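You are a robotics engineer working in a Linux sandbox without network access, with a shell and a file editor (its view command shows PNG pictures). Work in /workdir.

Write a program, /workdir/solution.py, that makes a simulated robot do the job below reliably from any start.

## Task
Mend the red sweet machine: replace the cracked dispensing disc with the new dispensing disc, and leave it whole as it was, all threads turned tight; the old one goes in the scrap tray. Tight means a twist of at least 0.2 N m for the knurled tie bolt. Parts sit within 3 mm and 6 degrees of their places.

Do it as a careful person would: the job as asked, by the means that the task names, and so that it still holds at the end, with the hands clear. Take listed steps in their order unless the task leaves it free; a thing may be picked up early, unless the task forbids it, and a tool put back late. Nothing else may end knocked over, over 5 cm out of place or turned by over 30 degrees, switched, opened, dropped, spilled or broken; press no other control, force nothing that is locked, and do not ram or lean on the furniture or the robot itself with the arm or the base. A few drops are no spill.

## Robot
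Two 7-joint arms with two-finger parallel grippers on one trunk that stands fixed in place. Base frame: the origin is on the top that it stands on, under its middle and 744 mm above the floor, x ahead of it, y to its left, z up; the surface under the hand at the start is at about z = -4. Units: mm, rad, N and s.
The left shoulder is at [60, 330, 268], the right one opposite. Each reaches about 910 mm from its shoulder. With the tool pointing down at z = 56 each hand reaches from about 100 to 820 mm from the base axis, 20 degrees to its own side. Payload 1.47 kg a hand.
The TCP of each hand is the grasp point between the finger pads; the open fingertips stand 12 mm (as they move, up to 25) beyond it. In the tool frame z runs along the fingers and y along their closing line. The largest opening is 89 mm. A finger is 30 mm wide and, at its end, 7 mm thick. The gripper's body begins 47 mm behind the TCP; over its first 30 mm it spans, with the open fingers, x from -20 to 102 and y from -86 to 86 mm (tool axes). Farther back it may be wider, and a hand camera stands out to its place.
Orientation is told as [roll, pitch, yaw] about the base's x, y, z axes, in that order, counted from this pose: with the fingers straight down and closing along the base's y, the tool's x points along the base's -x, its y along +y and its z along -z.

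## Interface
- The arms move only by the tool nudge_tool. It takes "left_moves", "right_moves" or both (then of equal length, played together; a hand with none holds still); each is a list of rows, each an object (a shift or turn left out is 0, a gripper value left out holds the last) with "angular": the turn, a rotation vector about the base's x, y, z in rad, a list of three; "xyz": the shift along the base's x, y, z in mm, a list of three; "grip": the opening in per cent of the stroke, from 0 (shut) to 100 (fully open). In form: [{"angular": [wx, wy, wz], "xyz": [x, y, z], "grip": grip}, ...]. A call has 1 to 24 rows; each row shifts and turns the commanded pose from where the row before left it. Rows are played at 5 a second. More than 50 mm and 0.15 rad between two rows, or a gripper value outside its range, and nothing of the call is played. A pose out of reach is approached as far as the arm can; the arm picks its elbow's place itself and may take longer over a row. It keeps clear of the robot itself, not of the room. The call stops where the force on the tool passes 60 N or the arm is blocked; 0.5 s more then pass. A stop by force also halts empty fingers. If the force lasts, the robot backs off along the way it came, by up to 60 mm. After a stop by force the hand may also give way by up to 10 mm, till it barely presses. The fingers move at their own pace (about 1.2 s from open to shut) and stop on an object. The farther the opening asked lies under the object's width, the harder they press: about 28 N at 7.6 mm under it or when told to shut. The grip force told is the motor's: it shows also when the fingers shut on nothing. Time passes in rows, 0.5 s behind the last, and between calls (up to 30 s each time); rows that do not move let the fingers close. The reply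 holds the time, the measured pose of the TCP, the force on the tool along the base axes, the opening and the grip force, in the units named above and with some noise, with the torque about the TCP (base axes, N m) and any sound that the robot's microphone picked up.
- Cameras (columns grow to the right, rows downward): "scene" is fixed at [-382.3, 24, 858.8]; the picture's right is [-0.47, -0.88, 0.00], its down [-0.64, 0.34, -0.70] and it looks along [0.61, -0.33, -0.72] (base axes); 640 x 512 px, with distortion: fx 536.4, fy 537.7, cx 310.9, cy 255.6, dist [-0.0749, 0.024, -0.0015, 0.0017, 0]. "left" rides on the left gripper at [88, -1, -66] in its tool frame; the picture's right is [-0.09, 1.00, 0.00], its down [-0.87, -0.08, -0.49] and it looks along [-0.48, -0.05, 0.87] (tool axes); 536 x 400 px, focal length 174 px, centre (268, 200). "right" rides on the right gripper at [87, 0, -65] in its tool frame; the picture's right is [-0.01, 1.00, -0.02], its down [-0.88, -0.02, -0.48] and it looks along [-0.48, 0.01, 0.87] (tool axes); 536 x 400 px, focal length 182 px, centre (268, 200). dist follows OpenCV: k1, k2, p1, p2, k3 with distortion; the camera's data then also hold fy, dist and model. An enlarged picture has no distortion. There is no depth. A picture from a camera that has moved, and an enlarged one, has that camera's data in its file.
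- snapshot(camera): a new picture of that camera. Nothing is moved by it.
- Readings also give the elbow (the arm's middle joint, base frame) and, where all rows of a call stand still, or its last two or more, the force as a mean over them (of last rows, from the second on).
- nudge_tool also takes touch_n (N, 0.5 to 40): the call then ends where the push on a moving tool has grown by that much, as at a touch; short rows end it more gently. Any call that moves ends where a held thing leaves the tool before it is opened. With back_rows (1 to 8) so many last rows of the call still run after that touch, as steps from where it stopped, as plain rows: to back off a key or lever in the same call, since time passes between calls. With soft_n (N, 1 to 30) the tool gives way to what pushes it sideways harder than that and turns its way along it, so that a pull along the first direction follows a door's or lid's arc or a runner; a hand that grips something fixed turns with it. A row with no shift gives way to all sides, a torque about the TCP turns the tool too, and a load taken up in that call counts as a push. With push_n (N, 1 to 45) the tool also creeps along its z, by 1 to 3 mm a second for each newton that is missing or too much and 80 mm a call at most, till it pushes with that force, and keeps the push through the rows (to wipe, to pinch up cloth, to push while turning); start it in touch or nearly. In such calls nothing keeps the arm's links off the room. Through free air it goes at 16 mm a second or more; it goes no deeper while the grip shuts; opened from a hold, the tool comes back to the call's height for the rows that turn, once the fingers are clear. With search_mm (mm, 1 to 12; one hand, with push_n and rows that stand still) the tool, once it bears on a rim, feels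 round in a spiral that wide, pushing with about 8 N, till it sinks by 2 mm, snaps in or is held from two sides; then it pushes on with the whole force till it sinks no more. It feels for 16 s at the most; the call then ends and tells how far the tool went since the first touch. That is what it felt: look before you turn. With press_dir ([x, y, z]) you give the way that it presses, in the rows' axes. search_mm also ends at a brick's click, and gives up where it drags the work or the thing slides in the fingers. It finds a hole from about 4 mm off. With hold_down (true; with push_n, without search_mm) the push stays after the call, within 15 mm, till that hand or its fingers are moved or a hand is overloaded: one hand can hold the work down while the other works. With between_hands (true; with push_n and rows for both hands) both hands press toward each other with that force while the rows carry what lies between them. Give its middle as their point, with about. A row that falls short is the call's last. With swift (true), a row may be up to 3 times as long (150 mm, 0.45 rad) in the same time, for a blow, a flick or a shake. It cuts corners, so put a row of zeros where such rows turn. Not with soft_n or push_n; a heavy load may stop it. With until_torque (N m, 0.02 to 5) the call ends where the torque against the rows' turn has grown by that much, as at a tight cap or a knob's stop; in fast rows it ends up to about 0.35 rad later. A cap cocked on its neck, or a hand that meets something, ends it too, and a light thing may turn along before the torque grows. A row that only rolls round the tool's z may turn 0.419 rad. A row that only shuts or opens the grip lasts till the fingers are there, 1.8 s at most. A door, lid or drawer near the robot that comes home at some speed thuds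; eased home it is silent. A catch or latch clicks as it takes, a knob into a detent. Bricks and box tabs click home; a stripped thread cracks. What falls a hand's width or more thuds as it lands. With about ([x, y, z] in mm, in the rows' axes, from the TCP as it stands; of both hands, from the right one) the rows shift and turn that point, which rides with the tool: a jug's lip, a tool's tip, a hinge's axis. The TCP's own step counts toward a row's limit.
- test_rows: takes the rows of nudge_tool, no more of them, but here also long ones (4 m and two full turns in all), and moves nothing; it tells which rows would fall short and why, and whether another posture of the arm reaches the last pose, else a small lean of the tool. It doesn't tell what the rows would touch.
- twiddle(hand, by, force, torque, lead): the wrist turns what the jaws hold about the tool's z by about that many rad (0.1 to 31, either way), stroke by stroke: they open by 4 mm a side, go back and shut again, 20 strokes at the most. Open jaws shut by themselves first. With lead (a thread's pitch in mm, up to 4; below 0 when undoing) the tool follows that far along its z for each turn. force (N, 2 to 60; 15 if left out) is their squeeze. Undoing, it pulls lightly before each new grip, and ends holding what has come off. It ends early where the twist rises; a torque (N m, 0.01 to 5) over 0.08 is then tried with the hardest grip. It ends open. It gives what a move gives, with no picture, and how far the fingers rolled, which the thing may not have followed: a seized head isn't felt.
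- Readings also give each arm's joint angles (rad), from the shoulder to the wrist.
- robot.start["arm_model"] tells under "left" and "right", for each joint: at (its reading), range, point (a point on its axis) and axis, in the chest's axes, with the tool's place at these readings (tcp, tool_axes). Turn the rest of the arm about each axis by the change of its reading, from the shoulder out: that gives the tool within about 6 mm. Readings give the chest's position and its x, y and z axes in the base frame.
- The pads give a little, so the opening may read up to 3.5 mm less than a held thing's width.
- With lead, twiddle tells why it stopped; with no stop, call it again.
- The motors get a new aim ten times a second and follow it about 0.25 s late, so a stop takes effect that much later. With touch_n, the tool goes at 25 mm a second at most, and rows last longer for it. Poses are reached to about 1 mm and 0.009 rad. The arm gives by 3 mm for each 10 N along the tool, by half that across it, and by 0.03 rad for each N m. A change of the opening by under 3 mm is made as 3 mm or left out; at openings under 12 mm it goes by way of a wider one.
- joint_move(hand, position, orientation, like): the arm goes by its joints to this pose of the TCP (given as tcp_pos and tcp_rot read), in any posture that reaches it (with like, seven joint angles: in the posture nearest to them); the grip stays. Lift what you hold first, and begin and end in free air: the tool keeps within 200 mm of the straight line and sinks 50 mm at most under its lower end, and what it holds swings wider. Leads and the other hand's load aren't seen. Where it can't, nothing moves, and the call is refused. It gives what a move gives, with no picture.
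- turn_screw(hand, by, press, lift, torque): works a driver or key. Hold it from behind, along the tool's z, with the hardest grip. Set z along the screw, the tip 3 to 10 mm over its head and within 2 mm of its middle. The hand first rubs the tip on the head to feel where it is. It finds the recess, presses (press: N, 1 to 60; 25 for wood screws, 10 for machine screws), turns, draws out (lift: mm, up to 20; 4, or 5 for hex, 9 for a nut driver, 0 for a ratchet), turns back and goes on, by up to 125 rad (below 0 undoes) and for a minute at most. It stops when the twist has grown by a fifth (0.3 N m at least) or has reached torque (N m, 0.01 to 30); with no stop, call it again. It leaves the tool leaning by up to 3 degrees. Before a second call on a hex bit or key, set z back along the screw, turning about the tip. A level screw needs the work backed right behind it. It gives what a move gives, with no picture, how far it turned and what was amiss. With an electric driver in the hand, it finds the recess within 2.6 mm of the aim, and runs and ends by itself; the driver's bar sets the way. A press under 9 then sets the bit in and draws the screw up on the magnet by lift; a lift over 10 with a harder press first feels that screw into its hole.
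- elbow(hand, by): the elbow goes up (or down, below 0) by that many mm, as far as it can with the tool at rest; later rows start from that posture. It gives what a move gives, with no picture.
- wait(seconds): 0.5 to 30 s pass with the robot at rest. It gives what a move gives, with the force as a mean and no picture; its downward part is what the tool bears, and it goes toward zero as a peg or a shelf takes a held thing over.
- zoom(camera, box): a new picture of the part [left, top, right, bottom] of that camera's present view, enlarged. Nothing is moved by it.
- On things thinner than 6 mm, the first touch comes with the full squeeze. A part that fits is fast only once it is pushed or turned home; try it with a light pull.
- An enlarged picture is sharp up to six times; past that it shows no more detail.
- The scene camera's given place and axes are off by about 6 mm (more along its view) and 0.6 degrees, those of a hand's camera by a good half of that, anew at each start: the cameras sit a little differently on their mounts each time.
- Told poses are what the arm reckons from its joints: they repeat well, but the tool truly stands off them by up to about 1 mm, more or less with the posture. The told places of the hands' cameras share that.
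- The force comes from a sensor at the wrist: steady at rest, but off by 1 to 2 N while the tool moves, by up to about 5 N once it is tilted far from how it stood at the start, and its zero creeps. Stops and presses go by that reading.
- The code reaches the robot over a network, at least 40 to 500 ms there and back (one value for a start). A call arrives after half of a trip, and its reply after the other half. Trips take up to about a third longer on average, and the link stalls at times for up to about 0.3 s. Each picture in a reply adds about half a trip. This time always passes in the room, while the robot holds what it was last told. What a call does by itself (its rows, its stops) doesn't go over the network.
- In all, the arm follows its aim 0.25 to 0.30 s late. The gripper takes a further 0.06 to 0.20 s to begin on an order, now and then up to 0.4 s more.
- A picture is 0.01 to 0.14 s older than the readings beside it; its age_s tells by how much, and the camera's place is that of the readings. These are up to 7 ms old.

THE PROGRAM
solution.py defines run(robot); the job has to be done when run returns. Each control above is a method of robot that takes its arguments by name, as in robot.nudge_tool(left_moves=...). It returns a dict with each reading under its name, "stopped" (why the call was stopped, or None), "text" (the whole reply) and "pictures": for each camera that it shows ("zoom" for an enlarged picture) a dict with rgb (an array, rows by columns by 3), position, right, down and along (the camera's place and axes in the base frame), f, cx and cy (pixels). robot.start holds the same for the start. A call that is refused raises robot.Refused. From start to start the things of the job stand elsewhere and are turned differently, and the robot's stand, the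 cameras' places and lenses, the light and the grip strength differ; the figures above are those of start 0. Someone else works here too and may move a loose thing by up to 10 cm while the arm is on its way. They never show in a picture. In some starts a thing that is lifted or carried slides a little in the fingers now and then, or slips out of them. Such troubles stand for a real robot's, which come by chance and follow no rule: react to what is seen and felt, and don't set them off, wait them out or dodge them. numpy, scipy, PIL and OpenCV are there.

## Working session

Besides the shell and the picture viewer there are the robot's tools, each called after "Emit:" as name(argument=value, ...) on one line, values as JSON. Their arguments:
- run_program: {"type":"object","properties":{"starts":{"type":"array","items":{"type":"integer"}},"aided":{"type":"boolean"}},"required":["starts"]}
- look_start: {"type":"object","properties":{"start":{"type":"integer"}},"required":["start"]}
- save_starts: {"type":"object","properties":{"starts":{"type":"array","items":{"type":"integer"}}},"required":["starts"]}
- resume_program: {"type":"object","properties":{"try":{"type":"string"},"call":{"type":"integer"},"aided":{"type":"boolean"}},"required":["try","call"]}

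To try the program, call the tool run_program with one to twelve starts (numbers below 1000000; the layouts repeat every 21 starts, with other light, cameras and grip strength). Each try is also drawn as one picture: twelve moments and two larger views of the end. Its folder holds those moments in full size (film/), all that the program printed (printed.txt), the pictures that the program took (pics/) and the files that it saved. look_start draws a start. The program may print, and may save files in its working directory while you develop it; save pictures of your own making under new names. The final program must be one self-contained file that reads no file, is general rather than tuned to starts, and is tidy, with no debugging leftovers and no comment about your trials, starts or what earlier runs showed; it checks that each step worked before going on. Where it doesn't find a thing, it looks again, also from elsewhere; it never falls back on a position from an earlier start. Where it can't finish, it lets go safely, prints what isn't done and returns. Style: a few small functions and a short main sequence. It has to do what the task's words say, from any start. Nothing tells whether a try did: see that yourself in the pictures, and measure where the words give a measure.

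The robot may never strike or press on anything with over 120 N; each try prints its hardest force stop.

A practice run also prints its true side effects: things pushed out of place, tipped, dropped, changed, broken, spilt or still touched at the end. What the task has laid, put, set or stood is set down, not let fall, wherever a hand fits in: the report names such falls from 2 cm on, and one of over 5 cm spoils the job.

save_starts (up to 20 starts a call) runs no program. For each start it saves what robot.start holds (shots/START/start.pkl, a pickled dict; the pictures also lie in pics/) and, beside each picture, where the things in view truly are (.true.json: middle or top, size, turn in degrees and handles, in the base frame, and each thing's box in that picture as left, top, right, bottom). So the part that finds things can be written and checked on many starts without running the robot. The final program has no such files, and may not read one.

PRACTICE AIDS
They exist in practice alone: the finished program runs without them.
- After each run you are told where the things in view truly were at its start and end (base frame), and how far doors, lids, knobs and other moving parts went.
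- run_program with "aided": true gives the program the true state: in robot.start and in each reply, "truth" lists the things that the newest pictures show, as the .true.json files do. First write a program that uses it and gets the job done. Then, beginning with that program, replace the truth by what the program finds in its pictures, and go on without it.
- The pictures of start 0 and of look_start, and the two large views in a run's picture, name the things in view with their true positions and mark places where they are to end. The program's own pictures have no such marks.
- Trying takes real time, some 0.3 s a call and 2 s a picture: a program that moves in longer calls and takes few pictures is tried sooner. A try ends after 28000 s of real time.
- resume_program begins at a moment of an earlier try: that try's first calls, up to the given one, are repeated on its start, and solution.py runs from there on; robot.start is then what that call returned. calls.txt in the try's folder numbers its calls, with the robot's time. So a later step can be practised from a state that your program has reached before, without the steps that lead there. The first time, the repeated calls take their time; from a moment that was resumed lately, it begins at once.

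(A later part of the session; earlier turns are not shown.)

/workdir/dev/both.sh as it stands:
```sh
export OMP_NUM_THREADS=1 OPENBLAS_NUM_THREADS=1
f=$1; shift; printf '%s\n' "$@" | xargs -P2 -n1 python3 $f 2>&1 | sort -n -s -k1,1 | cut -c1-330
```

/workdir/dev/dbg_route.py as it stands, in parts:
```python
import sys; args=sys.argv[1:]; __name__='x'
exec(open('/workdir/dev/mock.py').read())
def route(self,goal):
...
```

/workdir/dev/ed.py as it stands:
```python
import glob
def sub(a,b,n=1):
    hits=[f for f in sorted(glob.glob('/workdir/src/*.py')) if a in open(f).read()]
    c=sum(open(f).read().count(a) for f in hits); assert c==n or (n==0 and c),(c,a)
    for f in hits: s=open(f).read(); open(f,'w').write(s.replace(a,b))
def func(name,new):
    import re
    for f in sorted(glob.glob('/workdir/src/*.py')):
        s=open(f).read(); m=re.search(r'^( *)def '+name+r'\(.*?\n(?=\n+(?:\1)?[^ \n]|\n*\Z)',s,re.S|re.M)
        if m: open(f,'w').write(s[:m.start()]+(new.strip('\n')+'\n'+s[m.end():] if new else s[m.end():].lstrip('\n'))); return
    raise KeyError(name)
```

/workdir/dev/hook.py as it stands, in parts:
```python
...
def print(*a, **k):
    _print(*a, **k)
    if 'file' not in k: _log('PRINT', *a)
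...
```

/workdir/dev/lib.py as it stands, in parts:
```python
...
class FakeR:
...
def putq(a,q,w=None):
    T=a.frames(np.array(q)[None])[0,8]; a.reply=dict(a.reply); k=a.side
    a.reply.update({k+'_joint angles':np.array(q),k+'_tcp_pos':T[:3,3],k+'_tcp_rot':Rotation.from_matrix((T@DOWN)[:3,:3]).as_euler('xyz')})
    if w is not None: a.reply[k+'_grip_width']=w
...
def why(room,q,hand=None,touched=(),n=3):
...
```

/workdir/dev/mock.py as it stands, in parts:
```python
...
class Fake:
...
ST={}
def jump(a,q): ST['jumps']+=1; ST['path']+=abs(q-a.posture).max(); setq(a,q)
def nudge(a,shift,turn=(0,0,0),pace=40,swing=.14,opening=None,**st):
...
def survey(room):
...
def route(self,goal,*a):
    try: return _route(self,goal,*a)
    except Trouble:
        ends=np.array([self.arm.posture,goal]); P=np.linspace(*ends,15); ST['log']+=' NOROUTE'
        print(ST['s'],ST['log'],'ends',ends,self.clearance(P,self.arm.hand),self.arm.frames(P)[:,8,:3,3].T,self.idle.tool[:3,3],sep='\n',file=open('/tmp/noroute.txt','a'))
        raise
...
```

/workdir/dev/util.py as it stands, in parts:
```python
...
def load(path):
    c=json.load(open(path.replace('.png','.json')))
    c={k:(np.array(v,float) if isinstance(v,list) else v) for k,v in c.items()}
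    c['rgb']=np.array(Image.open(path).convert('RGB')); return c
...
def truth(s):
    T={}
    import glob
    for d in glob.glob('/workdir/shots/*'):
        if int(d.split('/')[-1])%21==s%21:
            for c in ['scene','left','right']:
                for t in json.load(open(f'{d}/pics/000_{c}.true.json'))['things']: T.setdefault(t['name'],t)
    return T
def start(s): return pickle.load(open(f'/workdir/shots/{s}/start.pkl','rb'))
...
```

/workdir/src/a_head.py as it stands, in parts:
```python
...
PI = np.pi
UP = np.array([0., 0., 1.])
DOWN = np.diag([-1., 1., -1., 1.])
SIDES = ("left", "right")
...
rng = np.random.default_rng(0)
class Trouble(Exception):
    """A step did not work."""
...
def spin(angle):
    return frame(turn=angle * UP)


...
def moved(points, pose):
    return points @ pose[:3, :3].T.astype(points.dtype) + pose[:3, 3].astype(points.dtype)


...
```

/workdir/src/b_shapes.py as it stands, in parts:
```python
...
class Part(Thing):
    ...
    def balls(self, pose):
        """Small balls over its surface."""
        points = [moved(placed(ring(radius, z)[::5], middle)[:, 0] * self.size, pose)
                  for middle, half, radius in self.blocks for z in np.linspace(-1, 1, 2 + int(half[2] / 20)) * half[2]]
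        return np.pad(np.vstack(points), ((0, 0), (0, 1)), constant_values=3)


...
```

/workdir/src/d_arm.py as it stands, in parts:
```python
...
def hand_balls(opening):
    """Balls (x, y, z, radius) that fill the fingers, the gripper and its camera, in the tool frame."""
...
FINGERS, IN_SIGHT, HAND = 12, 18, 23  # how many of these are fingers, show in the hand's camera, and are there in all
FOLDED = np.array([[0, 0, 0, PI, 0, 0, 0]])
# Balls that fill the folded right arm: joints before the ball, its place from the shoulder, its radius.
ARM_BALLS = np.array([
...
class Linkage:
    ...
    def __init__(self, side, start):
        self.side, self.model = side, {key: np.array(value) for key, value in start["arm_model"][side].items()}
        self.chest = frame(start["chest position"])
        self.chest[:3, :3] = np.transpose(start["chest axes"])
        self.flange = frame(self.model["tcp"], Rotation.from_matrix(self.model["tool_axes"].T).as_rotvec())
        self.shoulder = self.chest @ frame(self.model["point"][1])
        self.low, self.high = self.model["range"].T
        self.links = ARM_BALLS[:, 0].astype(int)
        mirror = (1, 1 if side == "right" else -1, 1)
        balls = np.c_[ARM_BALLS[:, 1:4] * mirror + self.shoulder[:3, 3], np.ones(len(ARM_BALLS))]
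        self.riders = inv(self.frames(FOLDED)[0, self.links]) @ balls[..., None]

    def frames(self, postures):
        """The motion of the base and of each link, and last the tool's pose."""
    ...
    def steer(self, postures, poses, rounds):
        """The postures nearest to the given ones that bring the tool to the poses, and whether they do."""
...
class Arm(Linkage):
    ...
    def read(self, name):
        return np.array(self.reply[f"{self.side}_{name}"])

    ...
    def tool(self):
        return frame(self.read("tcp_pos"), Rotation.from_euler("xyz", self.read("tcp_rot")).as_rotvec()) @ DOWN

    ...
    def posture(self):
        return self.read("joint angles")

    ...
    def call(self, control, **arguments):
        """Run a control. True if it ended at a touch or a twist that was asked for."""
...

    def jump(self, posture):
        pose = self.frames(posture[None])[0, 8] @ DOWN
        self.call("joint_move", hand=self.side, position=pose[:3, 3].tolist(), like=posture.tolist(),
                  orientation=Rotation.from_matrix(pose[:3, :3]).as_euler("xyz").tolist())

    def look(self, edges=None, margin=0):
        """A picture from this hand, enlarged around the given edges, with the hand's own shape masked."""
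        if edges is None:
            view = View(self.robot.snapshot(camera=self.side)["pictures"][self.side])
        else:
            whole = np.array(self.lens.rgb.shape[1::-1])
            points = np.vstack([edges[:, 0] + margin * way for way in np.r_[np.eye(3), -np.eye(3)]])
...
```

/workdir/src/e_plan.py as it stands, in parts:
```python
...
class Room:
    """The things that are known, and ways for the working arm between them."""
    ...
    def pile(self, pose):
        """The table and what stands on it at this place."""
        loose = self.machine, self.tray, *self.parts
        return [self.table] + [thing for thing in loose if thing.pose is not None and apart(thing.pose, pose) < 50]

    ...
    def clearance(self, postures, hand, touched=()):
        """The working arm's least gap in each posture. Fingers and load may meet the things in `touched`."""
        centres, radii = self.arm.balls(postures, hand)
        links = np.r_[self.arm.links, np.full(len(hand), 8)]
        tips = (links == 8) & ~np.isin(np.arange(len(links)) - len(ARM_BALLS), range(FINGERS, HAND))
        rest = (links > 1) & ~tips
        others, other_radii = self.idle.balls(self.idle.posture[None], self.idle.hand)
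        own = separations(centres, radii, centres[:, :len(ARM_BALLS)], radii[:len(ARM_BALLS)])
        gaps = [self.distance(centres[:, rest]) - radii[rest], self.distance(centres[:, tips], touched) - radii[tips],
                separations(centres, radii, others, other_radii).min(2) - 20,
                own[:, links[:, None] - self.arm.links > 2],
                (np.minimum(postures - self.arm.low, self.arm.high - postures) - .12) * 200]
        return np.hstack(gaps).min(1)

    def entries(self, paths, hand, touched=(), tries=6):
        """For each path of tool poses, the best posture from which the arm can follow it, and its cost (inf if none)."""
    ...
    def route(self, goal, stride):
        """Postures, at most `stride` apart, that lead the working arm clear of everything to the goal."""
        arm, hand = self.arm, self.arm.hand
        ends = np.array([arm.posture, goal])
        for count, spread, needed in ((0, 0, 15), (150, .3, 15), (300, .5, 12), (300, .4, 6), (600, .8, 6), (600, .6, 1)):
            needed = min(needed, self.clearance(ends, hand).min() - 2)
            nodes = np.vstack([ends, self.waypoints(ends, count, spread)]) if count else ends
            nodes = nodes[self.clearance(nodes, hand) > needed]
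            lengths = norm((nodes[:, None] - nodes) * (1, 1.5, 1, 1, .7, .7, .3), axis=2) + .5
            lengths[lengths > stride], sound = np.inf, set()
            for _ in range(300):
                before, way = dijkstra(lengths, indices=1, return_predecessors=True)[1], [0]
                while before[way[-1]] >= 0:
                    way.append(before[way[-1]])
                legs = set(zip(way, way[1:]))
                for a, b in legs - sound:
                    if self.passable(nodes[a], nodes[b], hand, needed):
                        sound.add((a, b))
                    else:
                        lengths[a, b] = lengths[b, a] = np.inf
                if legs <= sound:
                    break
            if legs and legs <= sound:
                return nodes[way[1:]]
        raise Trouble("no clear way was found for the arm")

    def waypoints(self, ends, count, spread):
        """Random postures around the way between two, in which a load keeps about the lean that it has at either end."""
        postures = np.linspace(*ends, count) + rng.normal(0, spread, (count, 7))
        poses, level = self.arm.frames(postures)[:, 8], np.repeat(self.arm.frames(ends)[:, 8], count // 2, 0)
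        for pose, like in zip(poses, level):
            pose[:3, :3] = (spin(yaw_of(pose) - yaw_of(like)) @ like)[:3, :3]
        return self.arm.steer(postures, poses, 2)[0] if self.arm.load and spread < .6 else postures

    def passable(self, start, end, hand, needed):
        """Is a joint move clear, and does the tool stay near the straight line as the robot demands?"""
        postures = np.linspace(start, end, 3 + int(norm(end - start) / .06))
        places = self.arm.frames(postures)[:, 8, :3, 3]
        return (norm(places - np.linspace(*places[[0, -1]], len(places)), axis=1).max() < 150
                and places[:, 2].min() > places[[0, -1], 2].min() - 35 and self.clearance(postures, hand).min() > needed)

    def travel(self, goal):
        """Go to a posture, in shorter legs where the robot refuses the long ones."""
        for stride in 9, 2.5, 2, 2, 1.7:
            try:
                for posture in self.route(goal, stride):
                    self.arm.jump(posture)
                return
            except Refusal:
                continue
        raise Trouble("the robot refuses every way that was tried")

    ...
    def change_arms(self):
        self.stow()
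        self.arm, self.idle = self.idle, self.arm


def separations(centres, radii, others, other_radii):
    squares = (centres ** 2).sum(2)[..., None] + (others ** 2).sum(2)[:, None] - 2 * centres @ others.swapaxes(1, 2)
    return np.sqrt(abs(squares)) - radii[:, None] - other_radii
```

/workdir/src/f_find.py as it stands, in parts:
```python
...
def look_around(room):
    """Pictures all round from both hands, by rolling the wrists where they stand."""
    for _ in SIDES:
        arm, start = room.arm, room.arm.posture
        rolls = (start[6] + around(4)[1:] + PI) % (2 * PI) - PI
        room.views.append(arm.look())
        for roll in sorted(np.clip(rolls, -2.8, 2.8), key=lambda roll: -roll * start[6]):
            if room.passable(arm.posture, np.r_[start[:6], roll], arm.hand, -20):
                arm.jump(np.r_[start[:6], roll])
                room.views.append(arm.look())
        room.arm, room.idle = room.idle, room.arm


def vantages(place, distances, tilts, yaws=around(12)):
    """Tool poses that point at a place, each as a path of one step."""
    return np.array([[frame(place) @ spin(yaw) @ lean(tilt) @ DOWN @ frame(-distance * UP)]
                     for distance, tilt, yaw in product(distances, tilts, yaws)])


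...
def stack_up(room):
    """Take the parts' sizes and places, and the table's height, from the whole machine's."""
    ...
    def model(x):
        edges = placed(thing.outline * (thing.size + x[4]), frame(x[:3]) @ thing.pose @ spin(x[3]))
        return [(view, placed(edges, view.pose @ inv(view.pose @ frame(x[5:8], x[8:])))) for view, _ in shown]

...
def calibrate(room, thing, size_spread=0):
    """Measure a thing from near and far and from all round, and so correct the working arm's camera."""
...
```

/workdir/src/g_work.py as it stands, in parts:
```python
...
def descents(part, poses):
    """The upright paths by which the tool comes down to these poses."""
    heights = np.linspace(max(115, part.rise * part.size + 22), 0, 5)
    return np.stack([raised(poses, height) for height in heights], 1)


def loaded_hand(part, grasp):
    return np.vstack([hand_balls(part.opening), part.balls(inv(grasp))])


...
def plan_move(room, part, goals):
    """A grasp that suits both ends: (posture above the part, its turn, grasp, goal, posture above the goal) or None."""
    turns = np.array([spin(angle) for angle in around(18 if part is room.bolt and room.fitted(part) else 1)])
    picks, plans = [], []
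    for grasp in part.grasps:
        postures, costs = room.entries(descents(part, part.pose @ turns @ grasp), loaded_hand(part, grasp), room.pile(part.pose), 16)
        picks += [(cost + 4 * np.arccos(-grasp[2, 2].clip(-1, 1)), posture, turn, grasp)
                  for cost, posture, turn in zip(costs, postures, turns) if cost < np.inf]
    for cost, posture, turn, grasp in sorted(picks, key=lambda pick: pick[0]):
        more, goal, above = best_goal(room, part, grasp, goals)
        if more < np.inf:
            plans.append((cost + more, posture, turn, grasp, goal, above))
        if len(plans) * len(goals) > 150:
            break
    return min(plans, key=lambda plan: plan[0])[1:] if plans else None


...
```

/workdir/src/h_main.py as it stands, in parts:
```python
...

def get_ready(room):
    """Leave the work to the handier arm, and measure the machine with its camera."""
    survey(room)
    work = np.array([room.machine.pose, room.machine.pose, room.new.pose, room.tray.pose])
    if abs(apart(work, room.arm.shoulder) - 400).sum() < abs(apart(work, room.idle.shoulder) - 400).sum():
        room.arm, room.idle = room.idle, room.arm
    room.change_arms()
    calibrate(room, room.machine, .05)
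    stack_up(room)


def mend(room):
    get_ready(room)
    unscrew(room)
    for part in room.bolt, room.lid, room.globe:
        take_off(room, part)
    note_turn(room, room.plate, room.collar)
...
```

View /tmp/m.png

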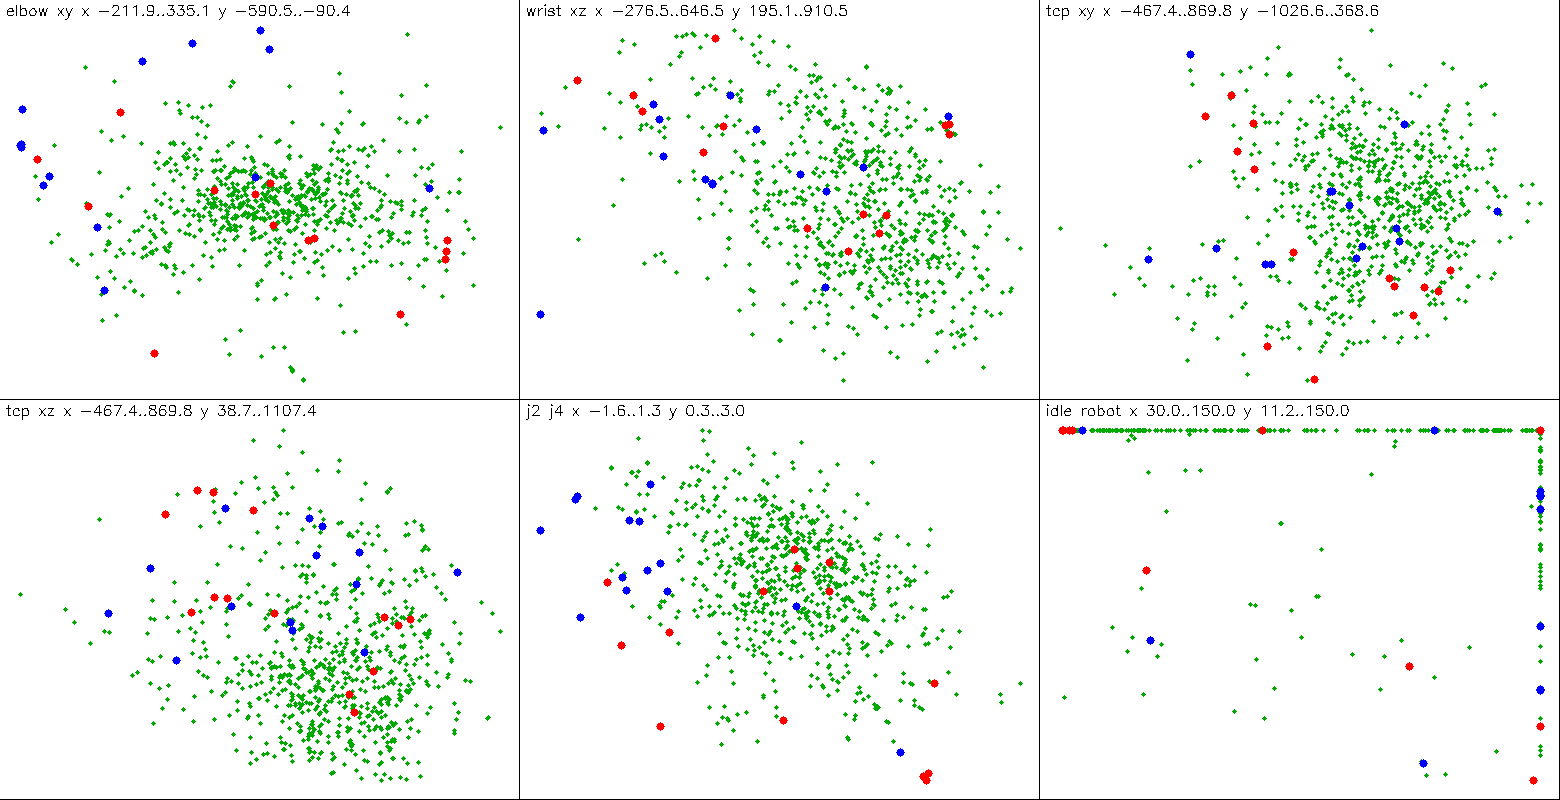

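```bash
cd /workdir; cat runs/01[57]_*/log.txt | grep " \. joint" | sed 's/.*joint . \[//; s/\].*> / /; s/F.*//' | awk '$2<-0.72 || $3>1.4 || $3<-1.4' | sed 's/  */ /g' | head -30; cat > /tmp/a.py <<'E'
exec(open('/workdir/dev/lib.py').read())
for s in range(42,63):
    T={**util.truth(s),**util.survey(s)[1]}
    o=f'{s%21:2d}'
    for n in 'sweet machine lid','new dispensing disc','gum scrap':
        p=np.array((T[n].get('centre') or T[n]['top'])[:2]); o+=f" | {p} L{norm(p-(60,330)):.0f} R{norm(p-(60,-330)):.0f}"
    print(o)
E
python3 /tmp/a.py
```

```text
-0.31 -1.01 0.26 2.22 0.46 2.03 -2.07 [ 202.3 -205.4 402.4] 
 0.06 -0.84 0.1 2.47 0.43 1.79 -2.21 [ 214.3 -197.4 317.4] 
 0.95 -0.87 -0.02 2.37 0. 1.69 -2.73 [ 186. -161.1 349.2] 
 0.73 -1.14 0.5 2.62 0.06 1.54 1.39 [ 151.9 -151.7 292.5] 
 0.83 -1.03 0.19 2.45 0.03 1.65 1.15 [ 161.3 -160.3 348. ] 
 0.87 -0.93 0.03 2.46 0.03 1.61 1.94 [ 187.7 -161.6 330.2] 
 1.49 -0.91 -1.53 2.14 -0.48 1.62 -2.22 [ 377.8 -380.6 157.1] 
 1.14 -0.94 -0.11 2.45 -0.09 1.63 -2.6 [ 184.2 -162.9 331.9] 
 0.78 -0.84 -0. 2.5 -0. 1.48 -0.8 [ 232.2 -162.3 304.4] 
 0.73 -1.03 0.02 2.68 0.11 1.46 -1.36 [ 194.1 -172. 269.8] 
 1.49 -0.85 -0.35 2.67 -0.27 1.3 -1.84 [ 185.4 -109.9 231.3] 
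 1.31 -0.76 -0.45 2.43 -0.48 1.79 -0.79 [ 269.3 -248.4 282. ] 
 2.42 -1.33 -0.63 2.67 -0.67 2.01 -0.19 [ 156.1 -177.7 233.4] 
 0.91 -1.17 0.07 2.77 0.03 1.45 0.41 [ 169.6 -169.1 259.2] 
-0.65 -1.16 -1.06 2.78 -0.45 1.57 1.16 [ 84.5 -485.7 152.9] 
 0.83 -1.21 -1. 2.73 -0.7 1.66 0.78 [ 244.9 -390. 152.7] 
 0.9 -0.75 0.2 2.63 -0.07 1.47 -0.74 [ 183.5 -157.3 230.2] 
 1.19 -0.97 0.09 2.72 -0.19 1.53 -1.06 [ 163.8 -176.9 243.6] 
 1.21 -0.81 -0.15 2.68 -0.11 1.26 -2.02 [ 189. -113.7 230.9] 
 1.15 -0.8 -0.08 2.47 -0.05 1.47 -2.04 [ 188.3 -112.7 304.6] 
 1.01 -0.79 0.01 2.47 0.01 1.47 -2.12 [ 188.6 -112.2 305.4] 
 0.65 -0.83 0.26 2.47 0.19 1.49 -2.33 [ 189. -112.3 304.8] 
 0.75 -0.82 0.2 2.45 0.15 1.49 -2.27 [ 184.6 -110.8 309.8] 
 0.66 -0.83 0.26 2.47 0.19 1.49 -2.33 [ 186.3 -111.2 304.6] 
 0.58 -0.85 0.31 2.46 0.23 1.51 -2.37 [ 185.2 -111.4 305.1] 
 0.83 -0.81 0.14 2.47 0.1 1.47 -2.22 [ 186. -111.4 304.3] 
 1.04 -0.92 -0.04 2.44 -0.03 1.61 -2.65 [ 181. -153.4 332.7] 
 1.12 -0.92 -0.08 2.44 -0.07 1.62 -2.6 [ 181.3 -152.9 332.6] 
 1.26 -0.93 -0.16 2.44 -0.13 1.63 -2.51 [ 181.3 -153.1 332.9] 
 1.15 -0.92 -0.1 2.44 -0.08 1.62 -2.58 [ 181.1 -153.2 333.3] 
 0 | [ 184. -159.] L504 R211 | [  90. -470.] L801 R143 | [ 273. -561.] L916 R314
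 1 | [ 434. -168.] L623 R408 | [291. -65.] L458 R352 | [139.  87.] L256 R424
 2 | [ 418. -202.] L641 R380 | [349.  72.] L387 R495 | [ 95. 154.] L179 R485
 3 | [185. 163.] L209 R509 | [ 27. 115.] L218 R446 | [ 256. -139.] L508 R274
 4 | [150. 103.] L244 R442 | [ 152. -156.] L495 R197 | [ 302. -361.] L732 R244
 5 | [162. 162.] L197 R502 | [-36. 143.] L210 R483 | [ 176. -129.] L473 R232
 6 | [584. 264.] L528 R792 | [378. 247.] L329 R659 | [186.  91.] L270 R439
 7 | [217. 182.] L216 R536 | [108.  -6.] L339 R328 | [ 217. -116.] L473 R265
 8 | [ 185. -173.] L518 R201 | [205.   8.] L353 R368 | [ 87. 161.] L171 R492
 9 | [468.  57.] L491 R562 | [527. 387.] L470 R856 | [391. 531.] L387 R922
10 | [305. -67.] L467 R359 | [308. 145.] L309 R536 | [116. 107.] L230 R441
11 | [205.  74.] L294 R429 | [-13. 197.] L152 R532 | [ 224. -208.] L562 R204
12 | [ 476. -187.] L664 R440 | [ 643. -360.] L903 R584 | [ 882. -245.] L1003 R826
13 | [ 182. -156.] L501 R213 | [ -35. -231.] L569 R137 | [ 227. -381.] L730 R175
14 | [ 615. -227.] L786 R564 | [ 722. -409.] L992 R667 | [ 869. -231.] L984 R815
15 | [ 422. -318.] L742 R362 | [458. -61.] L558 R480 | [351.  75.] L387 R499
16 | [ 160. -120.] L461 R233 | [ 132. -443.] L776 R134 | [ 235. -595.] L941 R318
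17 | [ 113. -116.] L449 R220 | [319. -41.] L452 R388 | [307. 216.] L272 R599
18 | [ 478. -172.] L653 R447 | [ 630. -341.] L880 R570 | [ 663. -179.] L789 R622
19 | [  33. -175.] L506 R157 | [ -83. -407.] L751 R162 | [ 130. -609.] L942 R288
20 | [ 413. -133.] L582 R404 | [401.  27.] L456 R494 | [262. 149.] L271 R520
```

```bash
cd /workdir; sed -i '/^g=lambda/,$d' /tmp/a.py; sed -i 's/R.append(dict(/R.append(dict(rq=d["reached"],rel=moved(a.model["point"][3],a.frames(d["reached"][None])[0,3])*m,/' /tmp/a.py; cp /tmp/a.py /tmp/jbase.py; cat >> /tmp/a.py <<'E'
S=np.array([60,-330,268.])
def sw(el,wr):
    u=(wr-S)/norm(wr-S); o=el-S; o=o-u*(o@u); up=UP-u*u[2]; return np.degrees(np.arccos(o@up/norm(o)/norm(up))), o[2], el[2]-(wr[2]+S[2])/2
for r in R: r['sw'],r['oz'],r['mz']=sw(r['el'],r['wr'])
for r in sorted(R,key=lambda r:r['mz'])[:50]: print(r['k'],round(r['dev']),round(r['sw']),round(r['oz']),round(r['mz']),np.round(sw(r['rel'],r['wr'])) if r['k']==1 else '',end=' | ')
print()
print([ (r['k'],round(r['sw']),round(r['oz']),round(r['mz'])) for r in sorted(R,key=lambda r:r['mz'])[50:] if r['k']])
print([ (r['k'],round(r['sw']),round(r['oz'])) for r in sorted(R,key=lambda r:r['oz'])[:45]])
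E
python3 /tmp/a.py
```

```text
 0 | [ 184. -159.] L504 R211 | [  90. -470.] L801 R143 | [ 273. -561.] L916 R314
 1 | [ 434. -168.] L623 R408 | [291. -65.] L458 R352 | [139.  87.] L256 R424
 2 | [ 418. -202.] L641 R380 | [349.  72.] L387 R495 | [ 95. 154.] L179 R485
 3 | [185. 163.] L209 R509 | [ 27. 115.] L218 R446 | [ 256. -139.] L508 R274
 4 | [150. 103.] L244 R442 | [ 152. -156.] L495 R197 | [ 302. -361.] L732 R244
 5 | [162. 162.] L197 R502 | [-36. 143.] L210 R483 | [ 176. -129.] L473 R232
 6 | [584. 264.] L528 R792 | [378. 247.] L329 R659 | [186.  91.] L270 R439
 7 | [217. 182.] L216 R536 | [108.  -6.] L339 R328 | [ 217. -116.] L473 R265
 8 | [ 185. -173.] L518 R201 | [205.   8.] L353 R368 | [ 87. 161.] L171 R492
 9 | [468.  57.] L491 R562 | [527. 387.] L470 R856 | [391. 531.] L387 R922
10 | [305. -67.] L467 R359 | [308. 145.] L309 R536 | [116. 107.] L230 R441
11 | [205.  74.] L294 R429 | [-13. 197.] L152 R532 | [ 224. -208.] L562 R204
12 | [ 476. -187.] L664 R440 | [ 643. -360.] L903 R584 | [ 882. -245.] L1003 R826
13 | [ 182. -156.] L501 R213 | [ -35. -231.] L569 R137 | [ 227. -381.] L730 R175
14 | [ 615. -227.] L786 R564 | [ 722. -409.] L992 R667 | [ 869. -231.] L984 R815
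15 | [ 422. -318.] L742 R362 | [458. -61.] L558 R480 | [351.  75.] L387 R499
16 | [ 160. -120.] L461 R233 | [ 132. -443.] L776 R134 | [ 235. -595.] L941 R318
17 | [ 113. -116.] L449 R220 | [319. -41.] L452 R388 | [307. 216.] L272 R599
18 | [ 478. -172.] L653 R447 | [ 630. -341.] L880 R570 | [ 663. -179.] L789 R622
19 | [  33. -175.] L506 R157 | [ -83. -407.] L751 R162 | [ 130. -609.] L942 R288
20 | [ 413. -133.] L582 R404 | [401.  27.] L456 R494 | [262. 149.] L271 R520Traceback (most recent call last):
  File "/tmp/a.py", line 11, in <module>
    for r in R: r['sw'],r['oz'],r['mz']=sw(r['el'],r['wr'])
             ^
NameError: name 'R' is not defined
```

```bash
cd /workdir; cat > dev/jumps.py <<'E'
exec(open('/workdir/dev/lib.py').read())
R=[]
for s in 0,1,2,9:
    D,W=pickle.load(open(f'/workdir/runs/019_start{s}/jumps.pkl','rb'))
    room=Room(FakeR(util.start(s)))
    for d in D:
        if room.arm.side!=d['side']: room.arm,room.idle=room.idle,room.arm
        putq(room.idle,d['idle']); putq(room.arm,d['start']); a=room.arm
        c,_=a.balls(np.array([d['goal'],d['reached']]),a.hand); dev=norm(c[0]-c[1],axis=1).max()
        F=a.frames(d['goal'][None])[0]; m=np.array([1,1 if a.side=='right' else -1,1])
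        R.append(dict(k=2 if d['end']!='ok' else 1 if dev>33 else 0,el=moved(a.model['point'][3],F[3])*m,wr=moved(a.model['point'][5],F[5])*m,tcp=F[8,:3,3]*m,q=d['goal'],dev=dev,rel=moved(a.model["point"][3],a.frames(d["reached"][None])[0,3])*m))
S=np.array([60,-330,268.])
def sw(el,wr):
    u=(wr-S)/norm(wr-S); o=el-S; o=o-u*(o@u); up=UP-u*u[2]; return np.degrees(np.arccos(o@up/norm(o)/norm(up))), o[2], el[2]-(wr[2]+S[2])/2
for r in R: r['sw'],r['oz'],r['mz']=sw(r['el'],r['wr'])
E
cat > /tmp/a.py <<'E'
exec(open('/workdir/dev/jumps.py').read())
for key,f in dict(mz=lambda r:r['mz'],oz=lambda r:r['oz'],sw=lambda r:-r['sw'],elz=lambda r:r['el'][2],dz=lambda r:r['el'][2]-r['wr'][2]).items():
    Q=sorted(R,key=f); print(key,''.join(str(r['k']) for r in Q[:90]),[round(f(Q[i])) for i in range(0,90,10)])
for r in R:
    if r['k']==1: print(np.round(sw(r['el'],r['wr'])),np.round(sw(r['rel'],r['wr'])),r['el'].round(),r['rel'].round())
E
python3 /tmp/a.py
```

```text
mz 121001112100002001000000000000200022002001010200000001000000001000000000000000000000000000 [-116, -54, -37, -32, -25, -10, -2, 13, 18]
oz 122001112100001120020002000000000020000000110200000100000000000000000000000001000000000000 [-91, -22, -10, -5, 5, 15, 27, 41, 46]
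sw 222220000100000101000021000110001000200010000100100100000000001010000000000000000000000000 [-171, -144, -120, -103, -80, -65, -57, -51, -46]
elz 100111100002002000000000100001010010002100200000200000200100000000010000000000000000002000 [259, 403, 431, 444, 456, 461, 473, 480, 488]
dz 000000000000100202000201000000000000100022001000000000202000000000000101020001000001010000 [-351, -341, -320, -298, -288, -263, -251, -242, -233]
[ 53.  10. -24.] [ 26.  15. -20.] [-124. -373.  498.] [-116. -280.  502.]
[122. -23. -74.] [40. 25. 70.] [-212. -255.  362.] [ -25. -486.  506.]
[67. 44.  3.] [  6. 113.  66.] [ 62. -90. 444.] [-109. -279.  507.]
[132. -36. -69.] [107. -16. -52.] [-179. -300.  443.] [-139. -221.  461.]
[113. -28. -61.] [58. 40. -3.] [-185. -312.  436.] [ -50. -171.  494.]
[ 98. -33. -39.] [ 13. 255. 245.] [-209. -204.  259.] [  13. -433.  543.]
[107. -14. -66.] [28. 33. 80.] [-210. -254.  366.] [ -26. -477.  512.]
[66. 57. 28.] [52. 87. 58.] [  73. -119.  477.] [  41. -154.  507.]
[ 56. 144. 123.] [  4. 268. 234.] [ -72. -135.  450.] [  37. -380.  561.]
[ 7. 11. -8.] [ 30.   7. -12.] [ 255. -317.  493.] [ 258. -309.  489.]
[107. -15. -66.] [29. 33. 79.] [-211. -254.  366.] [ -28. -478.  511.]
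[64. 66. 30.] [ 20. 142. 106.] [ -15. -110.  454.] [ -72. -278.  530.]
[ 150.  -91. -116.] [61. 56. 18.] [-210. -258.  371.] [ -11. -164.  505.]
[ 80.  15. -18.] [64. 37.  2.] [-116. -462.  469.] [-124. -407.  489.]
[  1. 128. 104.] [  3. 127. 104.] [  57. -302.  565.] [  43. -304.  564.]
```

```bash
cd /workdir; cat > dev/tight.py <<'E'
import sys; sys.argv=sys.argv[:1]+sys.argv[1:]
__name__='x'; exec(open('/workdir/dev/mock.py').read())
def setup(s,side):
    ST.update(s=s,jumps=0,path=0,log=''); room=Room(Fake(util.survey(s)[2][0])); survey(room)
    if room.arm.side==side: room.arm,room.idle=room.idle,room.arm
    room.change_arms(); return room
def bestgap(room,path,hand,touched,n=60):
    a=room.arm; q=rng.normal((0,0,0,2,0,1.3,0),(1.5,.7,1,.4,1,.7,1.5),(n,7)); q,ok=a.steer(q,path[0],25); q=(q[ok]+PI)%(2*PI)-PI
    if not len(q): return -999,None,None
    G=[];Q=[]
    for p in path: q,ok=a.steer(q,p,4); G.append(np.where(ok,room.clearance(q,hand,touched),-999)); Q.append(q)
    G=np.array(G); i=G.min(0).argmax(); k=G[:,i].argmin(); return round(G[k,i]),int(k),Q[k][i]
E
cat > /tmp/a.py <<'E'
exec(open('/workdir/dev/tight.py').read())
for s,side,name in (55,'right','new'),(55,'left','new'),(58,'right','new'),(58,'left','new'),(42,'right','new'),(61,'right','plate'),(61,'left','plate'):
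    room=setup(s,side); p=getattr(room,name); out=[]
    if name=='plate':
        for t in room.bolt,room.lid,room.globe,room.collar: t.pose=None
        p.pose=p.pose@spin(np.radians(util.truth(s)['brush plate']['yaw']))
    for g in p.grasps:
        h=loaded_hand(p,g); gap,k,q=bestgap(room,descents(p,(p.pose@g)[None])[0],h,room.pile(p.pose))
        if q is not None: out.append((gap,k,round(np.degrees(np.arcsin(g[2,0]))),q,why(room,q,h,room.pile(p.pose))))
    print(s,side,name)
    for o in sorted(out,key=lambda o:-o[0])[:4]: print('  ',*o)
E
python3 /tmp/a.py | sed 's/  */ /g'
```

```text
55 right new
 -1 4 -17 [-2.24 0.76 -1.63 2.82 -2.35 -0.73 1.37] [(-1, 'robot', 67), (21, 'own', (41, 1)), (33, 'new disc', 40)]
 -1 4 17 [ 1.88 -0.11 -0.48 3. -2.56 -0.42 0.61] [(-1, 'robot', 67), (7, 'limit', 4), (8, 'lid', 24)]
 -1 4 -32 [ 0.84 1.08 1.71 2.93 -1.14 1.65 0.32] [(-1, 'robot', 67), (4, 'own', (20, 9)), (22, 'limit', 4)]
 -1 4 17 [ 1.72 0.03 -0.1 2.86 -2.66 -0.51 0.39] [(-1, 'robot', 67), (26, 'own', (43, 2)), (33, 'new disc', 40)]
55 left new
 -1 4 -32 [ 0.99 0.64 0.79 2.13 -1.69 0.56 -1.37] [(-1, 'robot', 67), (8, 'idle', 67), (32, 'table', 50)]
 -17 0 -32 [-2.3 -1.7 -1.24 2.02 -2.12 2.12 -1.35] [(-17, 'idle', 45), (2, 'robot', 24), (33, 'lid', 17)]
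 -20 0 -32 [-2.76 -0.72 -1.78 2.21 -1.36 0.52 -2.34] [(-20, 'idle', 44), (36, 'robot', 50), (36, 'limit', 1)]
 -27 0 -17 [-1.74 -0.26 -2.76 2.07 -0.4 0.59 -2.4 ] [(-27, 'idle', 46), (16, 'robot', 24), (34, 'limit', 3)]
58 right new
 -3 4 -17 [-0.02 -1.43 -1.46 3.03 -1.21 1.63 0.91] [(-3, 'robot', 68), (2, 'limit', 4), (10, 'bolt stand', 42)]
 -3 4 -32 [ 0. -0.38 -1.14 2.91 -0.38 1.02 0.35] [(-3, 'robot', 68), (-1, 'scrap tray', 50), (4, 'bolt stand', 42)]
 -3 4 -17 [ 0.14 -1.38 -1.4 3.05 -1.23 1.65 0.56] [(-3, 'robot', 68), (-2, 'limit', 4), (19, 'bolt stand', 40)]
 -3 4 -32 [-1.63 -0.34 0.97 2.94 0.19 0.96 -0.4 ] [(-3, 'robot', 68), (-1, 'scrap tray', 50), (18, 'own', (20, 9))]
58 left new
 -3 4 43 [ 0.98 1.69 1.6 0.55 -0.95 1.18 -1.26] [(-3, 'robot', 68), (4, 'idle', 60), (9, 'lid', 20)]
 -18 0 -32 [1.28 0.87 0.19 1.18 0.32 0.71 2.21] [(-18, 'idle', 47), (37, 'own', (48, 23)), (47, 'bolt stand', 54)]
 -18 0 32 [ 0.97 0.99 0.71 1.18 -0.3 0.7 -0.62] [(-18, 'idle', 46), (37, 'own', (48, 23)), (47, 'bolt stand', 54)]
 -19 1 43 [ 0.85 1.02 0.78 1.4 -0.16 0.37 -0.81] [(-19, 'idle', 42), (31, 'bolt stand', 54), (37, 'lid', 23)]
42 right new
 30 4 17 [-0.08 -0.63 -1.46 2.82 2.51 -0.6 1.8 ] [(30, 'robot', 51), (34, 'new disc', 40), (37, 'own', (48, 23))]
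 30 4 43 [-0.92 -1.56 -1.8 2.87 -1.04 1.54 -1.64] [(30, 'robot', 51), (34, 'new disc', 40), (34, 'limit', 4)]
 30 4 32 [-0.54 -1.21 -1.58 2.89 -0.94 1.36 -1.9 ] [(30, 'robot', 51), (30, 'limit', 4), (34, 'new disc', 41)]
 30 4 43 [-0.38 -1.06 -1.71 2.75 -0.73 1.32 -2.07] [(30, 'robot', 51), (34, 'new disc', 40), (37, 'own', (48, 23))]
61 right plate
 30 4 -17 [-2.65 1.32 -2.16 2.86 0.93 1.78 -0.01] [(30, 'brush plate', 40), (36, 'limit', 4), (37, 'robot', 50)]
 30 4 -17 [-2.51 1.21 -2.18 2.85 -2.29 -1.09 0.16] [(30, 'brush plate', 41), (37, 'own', (48, 23)), (38, 'limit', 4)]
 27 4 17 [ 2.6 -1.39 -1.08 2.9 -0.76 1.49 -1.51] [(27, 'limit', 4), (30, 'leaflet', 17), (30, 'brush plate', 41)]
 12 0 0 [-2.86 1.02 -2.37 2.54 -2.5 -1.48 -0.05] [(12, 'limit', 6), (20, 'own', (48, 21)), (73, 'robot', 22)]
61 left plate
 -17 0 -17 [ 0.03 -0.68 1.28 2.13 0.98 1.26 1.68] [(-17, 'idle', 46), (27, 'robot', 20), (37, 'own', (48, 23))]
 -17 0 17 [-0.11 0.55 1.85 2.19 -0.43 0.91 -0.46] [(-17, 'idle', 50), (37, 'own', (48, 23)), (68, 'robot', 42)]
 -71 2 17 [-0.32 -1.26 1.42 1.71 0.94 1.73 1.77] [(-71, 'idle', 25), (-18, 'robot', 21), (37, 'own', (48, 23))]
 -71 2 -17 [-0.32 -1.25 1.43 1.71 0.93 1.72 -1.37] [(-71, 'idle', 25), (-19, 'robot', 21), (37, 'own', (48, 23))]
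```

```bash
cd /workdir; cp -r src /tmp/src_017; cat > /tmp/e.py <<'E'
import sys; sys.path.insert(0,'dev')
from ed import *
sub('''        self.low, self.high = self.model["range"].T
''','''        self.low, self.high = np.clip(self.model["range"].T, *ORDINARY)
''')
sub('''FOLDED = np.array([[0, 0, 0, PI, 0, 0, 0]])
''','''ELBOW, WRIST = 14, 24  # among the arm's balls
ORDINARY = (-PI, -PI, -2, .45, -PI, -1, -PI), (PI, PI, 2, 4, PI, PI, PI)  # postures that the robot takes as asked
FOLDED = np.array([[0, 0, 0, PI, 0, 0, 0]])
''')
sub('''                separations(centres, radii, others, other_radii).min(2) - 20,
''','''                separations(centres, radii, others, other_radii).min(2) - 35,
                centres[:, ELBOW, 2:] - (centres[:, WRIST, 2:] + self.arm.shoulder[2, 3]) / 2,
''')
sub('''            needed = min(needed, self.clearance(ends, hand).min() - 2)
            nodes = np.vstack([ends, self.waypoints(ends, count, spread)]) if count else ends
            nodes = nodes[self.clearance(nodes, hand) > needed]
''','''            nodes = self.waypoints(ends, count, spread)
            nodes = np.vstack([ends, nodes[self.clearance(nodes, hand) > needed]])
''')
sub('((0, 0, 15), (150','((2, .3, 15), (150')
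func('passable','''
    def passable(self, start, end, hand, needed):
        """Is a joint move clear, but for leaving tight ends, and does the tool stay near the straight line?"""
        postures = np.linspace(start, end, 3 + int(norm(end - start) / .06))
        places, gaps = self.arm.frames(postures)[:, 8, :3, 3], self.clearance(postures, hand)
        ramp = np.arange(len(gaps)) / 2 - 3
        return (norm(places - np.linspace(*places[[0, -1]], len(places)), axis=1).max() < 150
                and places[:, 2].min() > places[[0, -1], 2].min() - 35
                and all(gaps > np.minimum(gaps[0] + ramp, gaps[-1] + ramp[::-1]).clip(None, needed)))
''')
func('travel','''
    def travel(self, goal):
        """Go to a posture. Where the robot refuses a leg or takes another posture, go on in shorter legs."""
        for stride in 9, 2.5, 2, 2, 1.7:
            if all(map(self.arm.jump, self.route(goal, stride))):
                return
        raise Trouble("the arm does not take the posture that it needs")
''')
func('jump','''
    def jump(self, posture):
        """Move by the joints. True if the arm then has this posture."""
        pose = self.frames(posture[None])[0, 8] @ DOWN
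        try:
            self.call("joint_move", hand=self.side, position=pose[:3, 3].tolist(), like=posture.tolist(),
                      orientation=Rotation.from_matrix(pose[:3, :3]).as_euler("xyz").tolist())
        except Refusal:
            return False
        return np.ptp(self.balls(np.array([posture, self.posture]), self.hand)[0], axis=0).max() < 35
''')
sub('arm.hand, -20):\n                arm.jump(np.r_[start[:6], roll])\n                room','arm.hand, -35) and arm.jump(np.r_[start[:6], roll]):\n                room')
sub('''descents(part, part.pose @ turns @ grasp), loaded_hand(part, grasp), room.pile(part.pose), 16)''','''descents(part, part.pose @ turns @ grasp), hand_balls(part.opening), room.pile(part.pose), 24)''')
func('get_ready','''
def get_ready(room):
    """Leave the work to the arm that gets at the machine from more sides, and measure the machine with its camera."""
    survey(room)
    paths, ease = vantages(room.bolt.pose[:3, 3], (20, 120), (0, .8)), []
    for _ in SIDES:
        room.change_arms()
    for _ in SIDES:
        ease.append(np.isfinite(room.entries(paths, hand_balls(40), room.pile(room.bolt.pose))[1]).mean())
        room.arm, room.idle = room.idle, room.arm
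    print(room.arm.side, ease)
    if ease[1] > ease[0]:
        room.arm, room.idle = room.idle, room.arm
    calibrate(room, room.machine, .05)
    stack_up(room)
''')
E
python3 /tmp/e.py; sed -i "s/^def jump(a,q): ST\['jumps'\]+=1; ST\['path'\]+=abs(q-a.posture).max(); setq(a,q)/&; return True/" dev/mock.py; time bash dev/both.sh dev/mock.py $(seq 42 62)
```

```text
left [np.float64(0.7708333333333334), np.float64(0.8125)]
left [np.float64(0.4375), np.float64(0.7916666666666666)]
left [np.float64(0.8333333333333334), np.float64(0.20833333333333334)]
left [np.float64(0.8125), np.float64(0.6458333333333334)]
left [np.float64(0.8333333333333334), np.float64(0.16666666666666666)]
left [np.float64(0.875), np.float64(0.7916666666666666)]
left [np.float64(0.25), np.float64(0.7916666666666666)]
left [np.float64(0.875), np.float64(0.75)]
left [np.float64(0.875), np.float64(0.8541666666666666)]
left [np.float64(0.8333333333333334), np.float64(0.875)]
left [np.float64(0.375), np.float64(0.8541666666666666)]
left [np.float64(0.16666666666666666), np.float64(0.8125)]
left [np.float64(0.125), np.float64(0.9791666666666666)]
left [np.float64(0.7916666666666666), np.float64(0.8541666666666666)]
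left [np.float64(0.5), np.float64(0.8958333333333334)]
left [np.float64(0.041666666666666664), np.float64(0.75)]
left [np.float64(0.625), np.float64(0.7916666666666666)]
Trying again: no clear way was found for the arm.
left [np.float64(0.7083333333333334), np.float64(0.875)]
42  cal knob5.8 R:tie-50 R:lid0 R:glo0 R:col0 R:bru17 R:cra-17 R:new32 R:bru17 R:col0 R:glo0 R:lid0 R:tie-50 knob-5.8 | jumps 47 rad 56 cpu 21
43  NOROUTE FAIL no clear way was found for the arm | jumps 1 rad 1 cpu 3
44  cal knob5.8 R:tie-50 R:lid0 R:glo0 R:col0 R:bru0 R:cra-17 R:new0 R:bru0 R:col0 R:glo0 R:lid0 R:tie-50 knob-5.8 | jumps 45 rad 51 cpu 25
45  cal knob4.5 L:tie-50 L:lid0 L:glo0 L:col0 L:bru0 L:cra17 L:new17 L:bru0 L:col0 L:glo0 L:lid0 L:tie-50 knob-5.8 | jumps 43 rad 59 cpu 20
46  cal knob5.8 L:tie-50 L:lid0 L:glo0 L:col0 L:bru0 L:cra17 L:new-17 L:bru0 L:col0 L:glo0 L:lid0 L:tie-50 knob-5.8 | jumps 50 rad 61 cpu 23
47  FAIL the new disc was not found | jumps 0 rad 0 cpu 25
48  cal knob5.8 L:tie-50 L:lid0 L:glo0 L:col0 L:bru0 L:cra0 L:new0 L:bru0 L:col0 L:glo0 L:lid0 L:tie-50 knob-5.8 | jumps 49 rad 62 cpu 21
49  cal knob5.8 L:tie-50 L:lid0 L:glo0 L:col0 L:bru0 L:cra17 L:new-17 L:bru0 L:col0 L:glo0 L:lid0 L:tie-50 knob-5.8 | jumps 48 rad 55 cpu 26
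50  cal knob5.8 R:tie-50 R:lid0 R:glo0 R:col0 R:bru-17 R:cra-17 R:new17 R:bru-17 R:col0 R:glo0 R:lid0 R:tie-50 knob-5.8 | jumps 67 rad 75 cpu 38
51  cal knob5.8 L:tie-50 L:lid0 L:glo0 L:col0 L:bru0 L:cra0 L:new0 L:bru0 L:col0 L:glo0 L:lid0 L:tie-50 knob-5.8 | jumps 42 rad 44 cpu 21
52  cal knob5.8 R:tie-50 R:lid0 R:glo0 R:col0 R:bru0 R:cra0 R:new0 R:bru0 R:col0 R:glo0 R:lid0 R:tie-50 knob-5.8 | jumps 48 rad 57 cpu 27
53  BAD-scrap tray cal knob5.8 L:tie-50 L:lid0 L:glo0 L:col0 L:bru0 L:cra0 L:new-32 L:bru0 L:col0 L:glo0 L:lid0 L:tie-50 knob-5.8 | jumps 47 rad 59 cpu 22
54  NOROUTE FAIL no clear way was found for the arm | jumps 0 rad 0 cpu 6
55  cal knob5.8 R:tie-50 R:lid0 R:glo0 R:col0 R:bru17 R:cra17 R:new-32 R:bru17 R:col0 R:glo0 R:lid0 R:tie-50 knob-5.8 | jumps 44 rad 48 cpu 19
56  cal knob5.8 R:tie-50 R:lid0 R:glo0 R:col0 R:bru0 R:cra32 R:new0 R:bru0 R:col0 R:glo0 R:lid0 R:tie-50 knob-5.8 | jumps 45 rad 58 cpu 20
57  cal knob5.8 R:tie-50 R:lid0 R:glo0 R:col0 R:bru0 R:cra0 R:new0 R:bru0 R:col0 R:glo0 R:lid0 R:tie-50 knob-5.8 | jumps 44 rad 50 cpu 21
58  cal knob5.8 R:tie-50 R:lid0 R:glo0 R:col0 R:bru-17 R:cra-17 R:new-32 R:bru-17 R:col0 R:glo0 R:lid0 R:tie-50 knob-5.8 | jumps 41 rad 44 cpu 18
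59  NO-leaflet cal knob5.8 R:tie-50 R:lid0 R:glo0 R:col0 NOROUTE R:col0 R:bru-17 R:cra-17 R:new-17 R:bru-17 R:col0 R:glo0 R:lid0 R:tie-50 knob-5.8 | jumps 60 rad 58 cpu 47
60  cal knob5.8 R:tie-50 R:lid0 R:glo0 R:col0 R:bru0 R:cra0 R:new0 R:bru0 R:col0 R:glo0 R:lid0 R:tie-50 knob-5.8 | jumps 44 rad 50 cpu 21
61  cal knob3.0 R:tie-50 R:lid0 R:glo0 R:col17 FAIL the brush plate could not be moved | jumps 32 rad 30 cpu 11
62  cal knob5.8 R:tie-50 R:lid0 R:glo0 R:col0 R:bru0 R:cra0 R:new0 R:bru0 R:col0 R:glo0 R:lid0 R:tie-50 knob-5.8 | jumps 42 rad 50 cpu 21
real	3m58.107s
user	7m39.232s
sys	0m2.115s
```

```bash
cd /workdir; tail -30 /tmp/noroute.txt | sed 's/  */ /g' | cut -c1-200 | grep -v '^ \[ *-\?[0-9]\{2,3\}\.' ; cat > /tmp/a.py <<'E'
exec(open('/workdir/dev/tight.py').read())
for s in 43,54:
    ST.update(s=s,jumps=0,path=0,log=''); room=Room(Fake(util.survey(s)[2][0])); survey(room)
    for _ in SIDES:
        print(s,room.arm.side,room.arm.posture,room.arm.tool[:3,3],why(room,room.arm.posture)); room.arm,room.idle=room.idle,room.arm
E
python3 /tmp/a.py
```

```text
43
 NOROUTE
ends
[[ 1.09 -0.77 -0.4 2.06 -0.28 1.8 -2.41]
 [-2.44 -0.63 -0.75 1.54 -0.47 2.04 -2.61]]
[ -19.63 -42.81 -62.36 -69.7 -64.39 -54.41 -64.89 -105.73 -144.8 -166.87 -162.36 -141.15 -97.69 -29.97 25.86]
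[[ 307.31 326.44 321.91 293.3 242.41 173.14 91.22 3.7 -81.63 -156.95 -215.15 -250.47 -259.11 -239.59 -192.95]
[312.97 542.06 498. ]
54
 NOROUTE
ends
[[ 0.59 -0.01 0.18 1.52 0. 1.62 -2.37]
 [-1.76 -0.62 -0.75 1.54 -0.46 2.04 -2.62]]
[ 25.08 4.99 -8.11 -36.68 -119.9 -190.12 -240.78 -274.88 -284.47 -271.93 -232.91 -170.83 -90.58 1.83 22.01]
[[ 391.74 449.92 479.89 480.41 452.25 398.19 322.71 231.71 132.07 31.09 -64. -146.54 -210.95 -253.04 -270.33]
 [ 4.9 104.64 214. 325.36 431.06 523.95 597.93 648.33 672.21 668.58 638.39 584.45 511.17 424.2 329.99]
[ 275.5 -278.1 476.4]
59
 NO-leaflet cal knob5.8 R:tie-50 R:lid0 R:glo0 R:col0 NOROUTE
ends
[[ 1.18 -0.75 0.05 2.67 0.04 1.22 -1.09]
 [ 1.02 0.5 0.99 1.87 -0.49 1.03 -1.08]]
[ 36.62 36.62 36.62 31.79 20.05 5.95 -6.75 -21.14 -25.5 -31.15 -26.39 -9.42 6.75 22.78 28.74]
[[ 144.45 146.98 146.07 141.59 133.48 121.7 106.31 87.43 65.28 40.23 12.74 -16.57 -46.98 -77.61 -107.52]
[225.18 615.82 398. ]
43 left [ 0.61 -0.08  0.07  1.42  0.01  1.8  -2.47] [386.6  66.1 471.2] [(37, 'own', (48, 23)), (94, 'limit', 7), (140, 'idle', 43)]
43 right [ 1.09 -0.77 -0.4   2.06 -0.28  1.8  -2.41] [ 307.3 -243.   414.4] [(-20, 'wall', 14), (37, 'own', (48, 23)), (105, 'limit', 7)]
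54 left [ 0.59 -0.01  0.18  1.52  0.    1.62 -2.37] [391.7   4.7 410.9] [(25, 'wall', 15), (37, 'own', (48, 23)), (113, 'limit', 7)]
54 right [ 1.15 -0.81 -0.37  1.87 -0.3   2.03 -2.39] [ 275.5 -278.1  476.4] [(37, 'own', (48, 23)), (109, 'limit', 7), (139, 'idle', 40)]
```

Emit:
look_start(start=19)

```text
t: 0.0
left_tcp_pos: [320.1, -15.4, 443.8]
left_tcp_rot: [-0.002, -0.002, 0.0]
left_force: [0.0, 0.0, 0.1]
left_wrist_torque: [0.0, 0.0, 0.0]
left_grip_width: 89.0
left_finger_force: 0.1
left_joint angles: [0.846, -0.082, 0.073, 1.508, 0.005, 1.714, -2.222]
left_elbow: [75.9, 306.0, 563.9]
right_tcp_pos: [394.3, -508.2, 371.7]
right_tcp_rot: [0.002, 0.0, 0.0]
right_force: [-0.1, 0.2, 0.0]
right_wrist_torque: [-0.02, -0.01, 0.0]
right_grip_width: 89.0
right_finger_force: 0.2
right_joint angles: [-1.129, -0.382, 0.503, 1.953, 0.182, 1.529, 2.477]
right_elbow: [53.8, -259.1, 556.9]
chest position: [0.0, 0.1, 268.0]
chest axes: [[1.0, 0.0, 0.0], [0.0, 1.0, 0.0], [0.0, 0.0, 1.0]]
pictures: runs/020_start19/pics/000_scene.png, runs/020_start19/pics/000_right.png, runs/020_start19/pics/000_left.png
```

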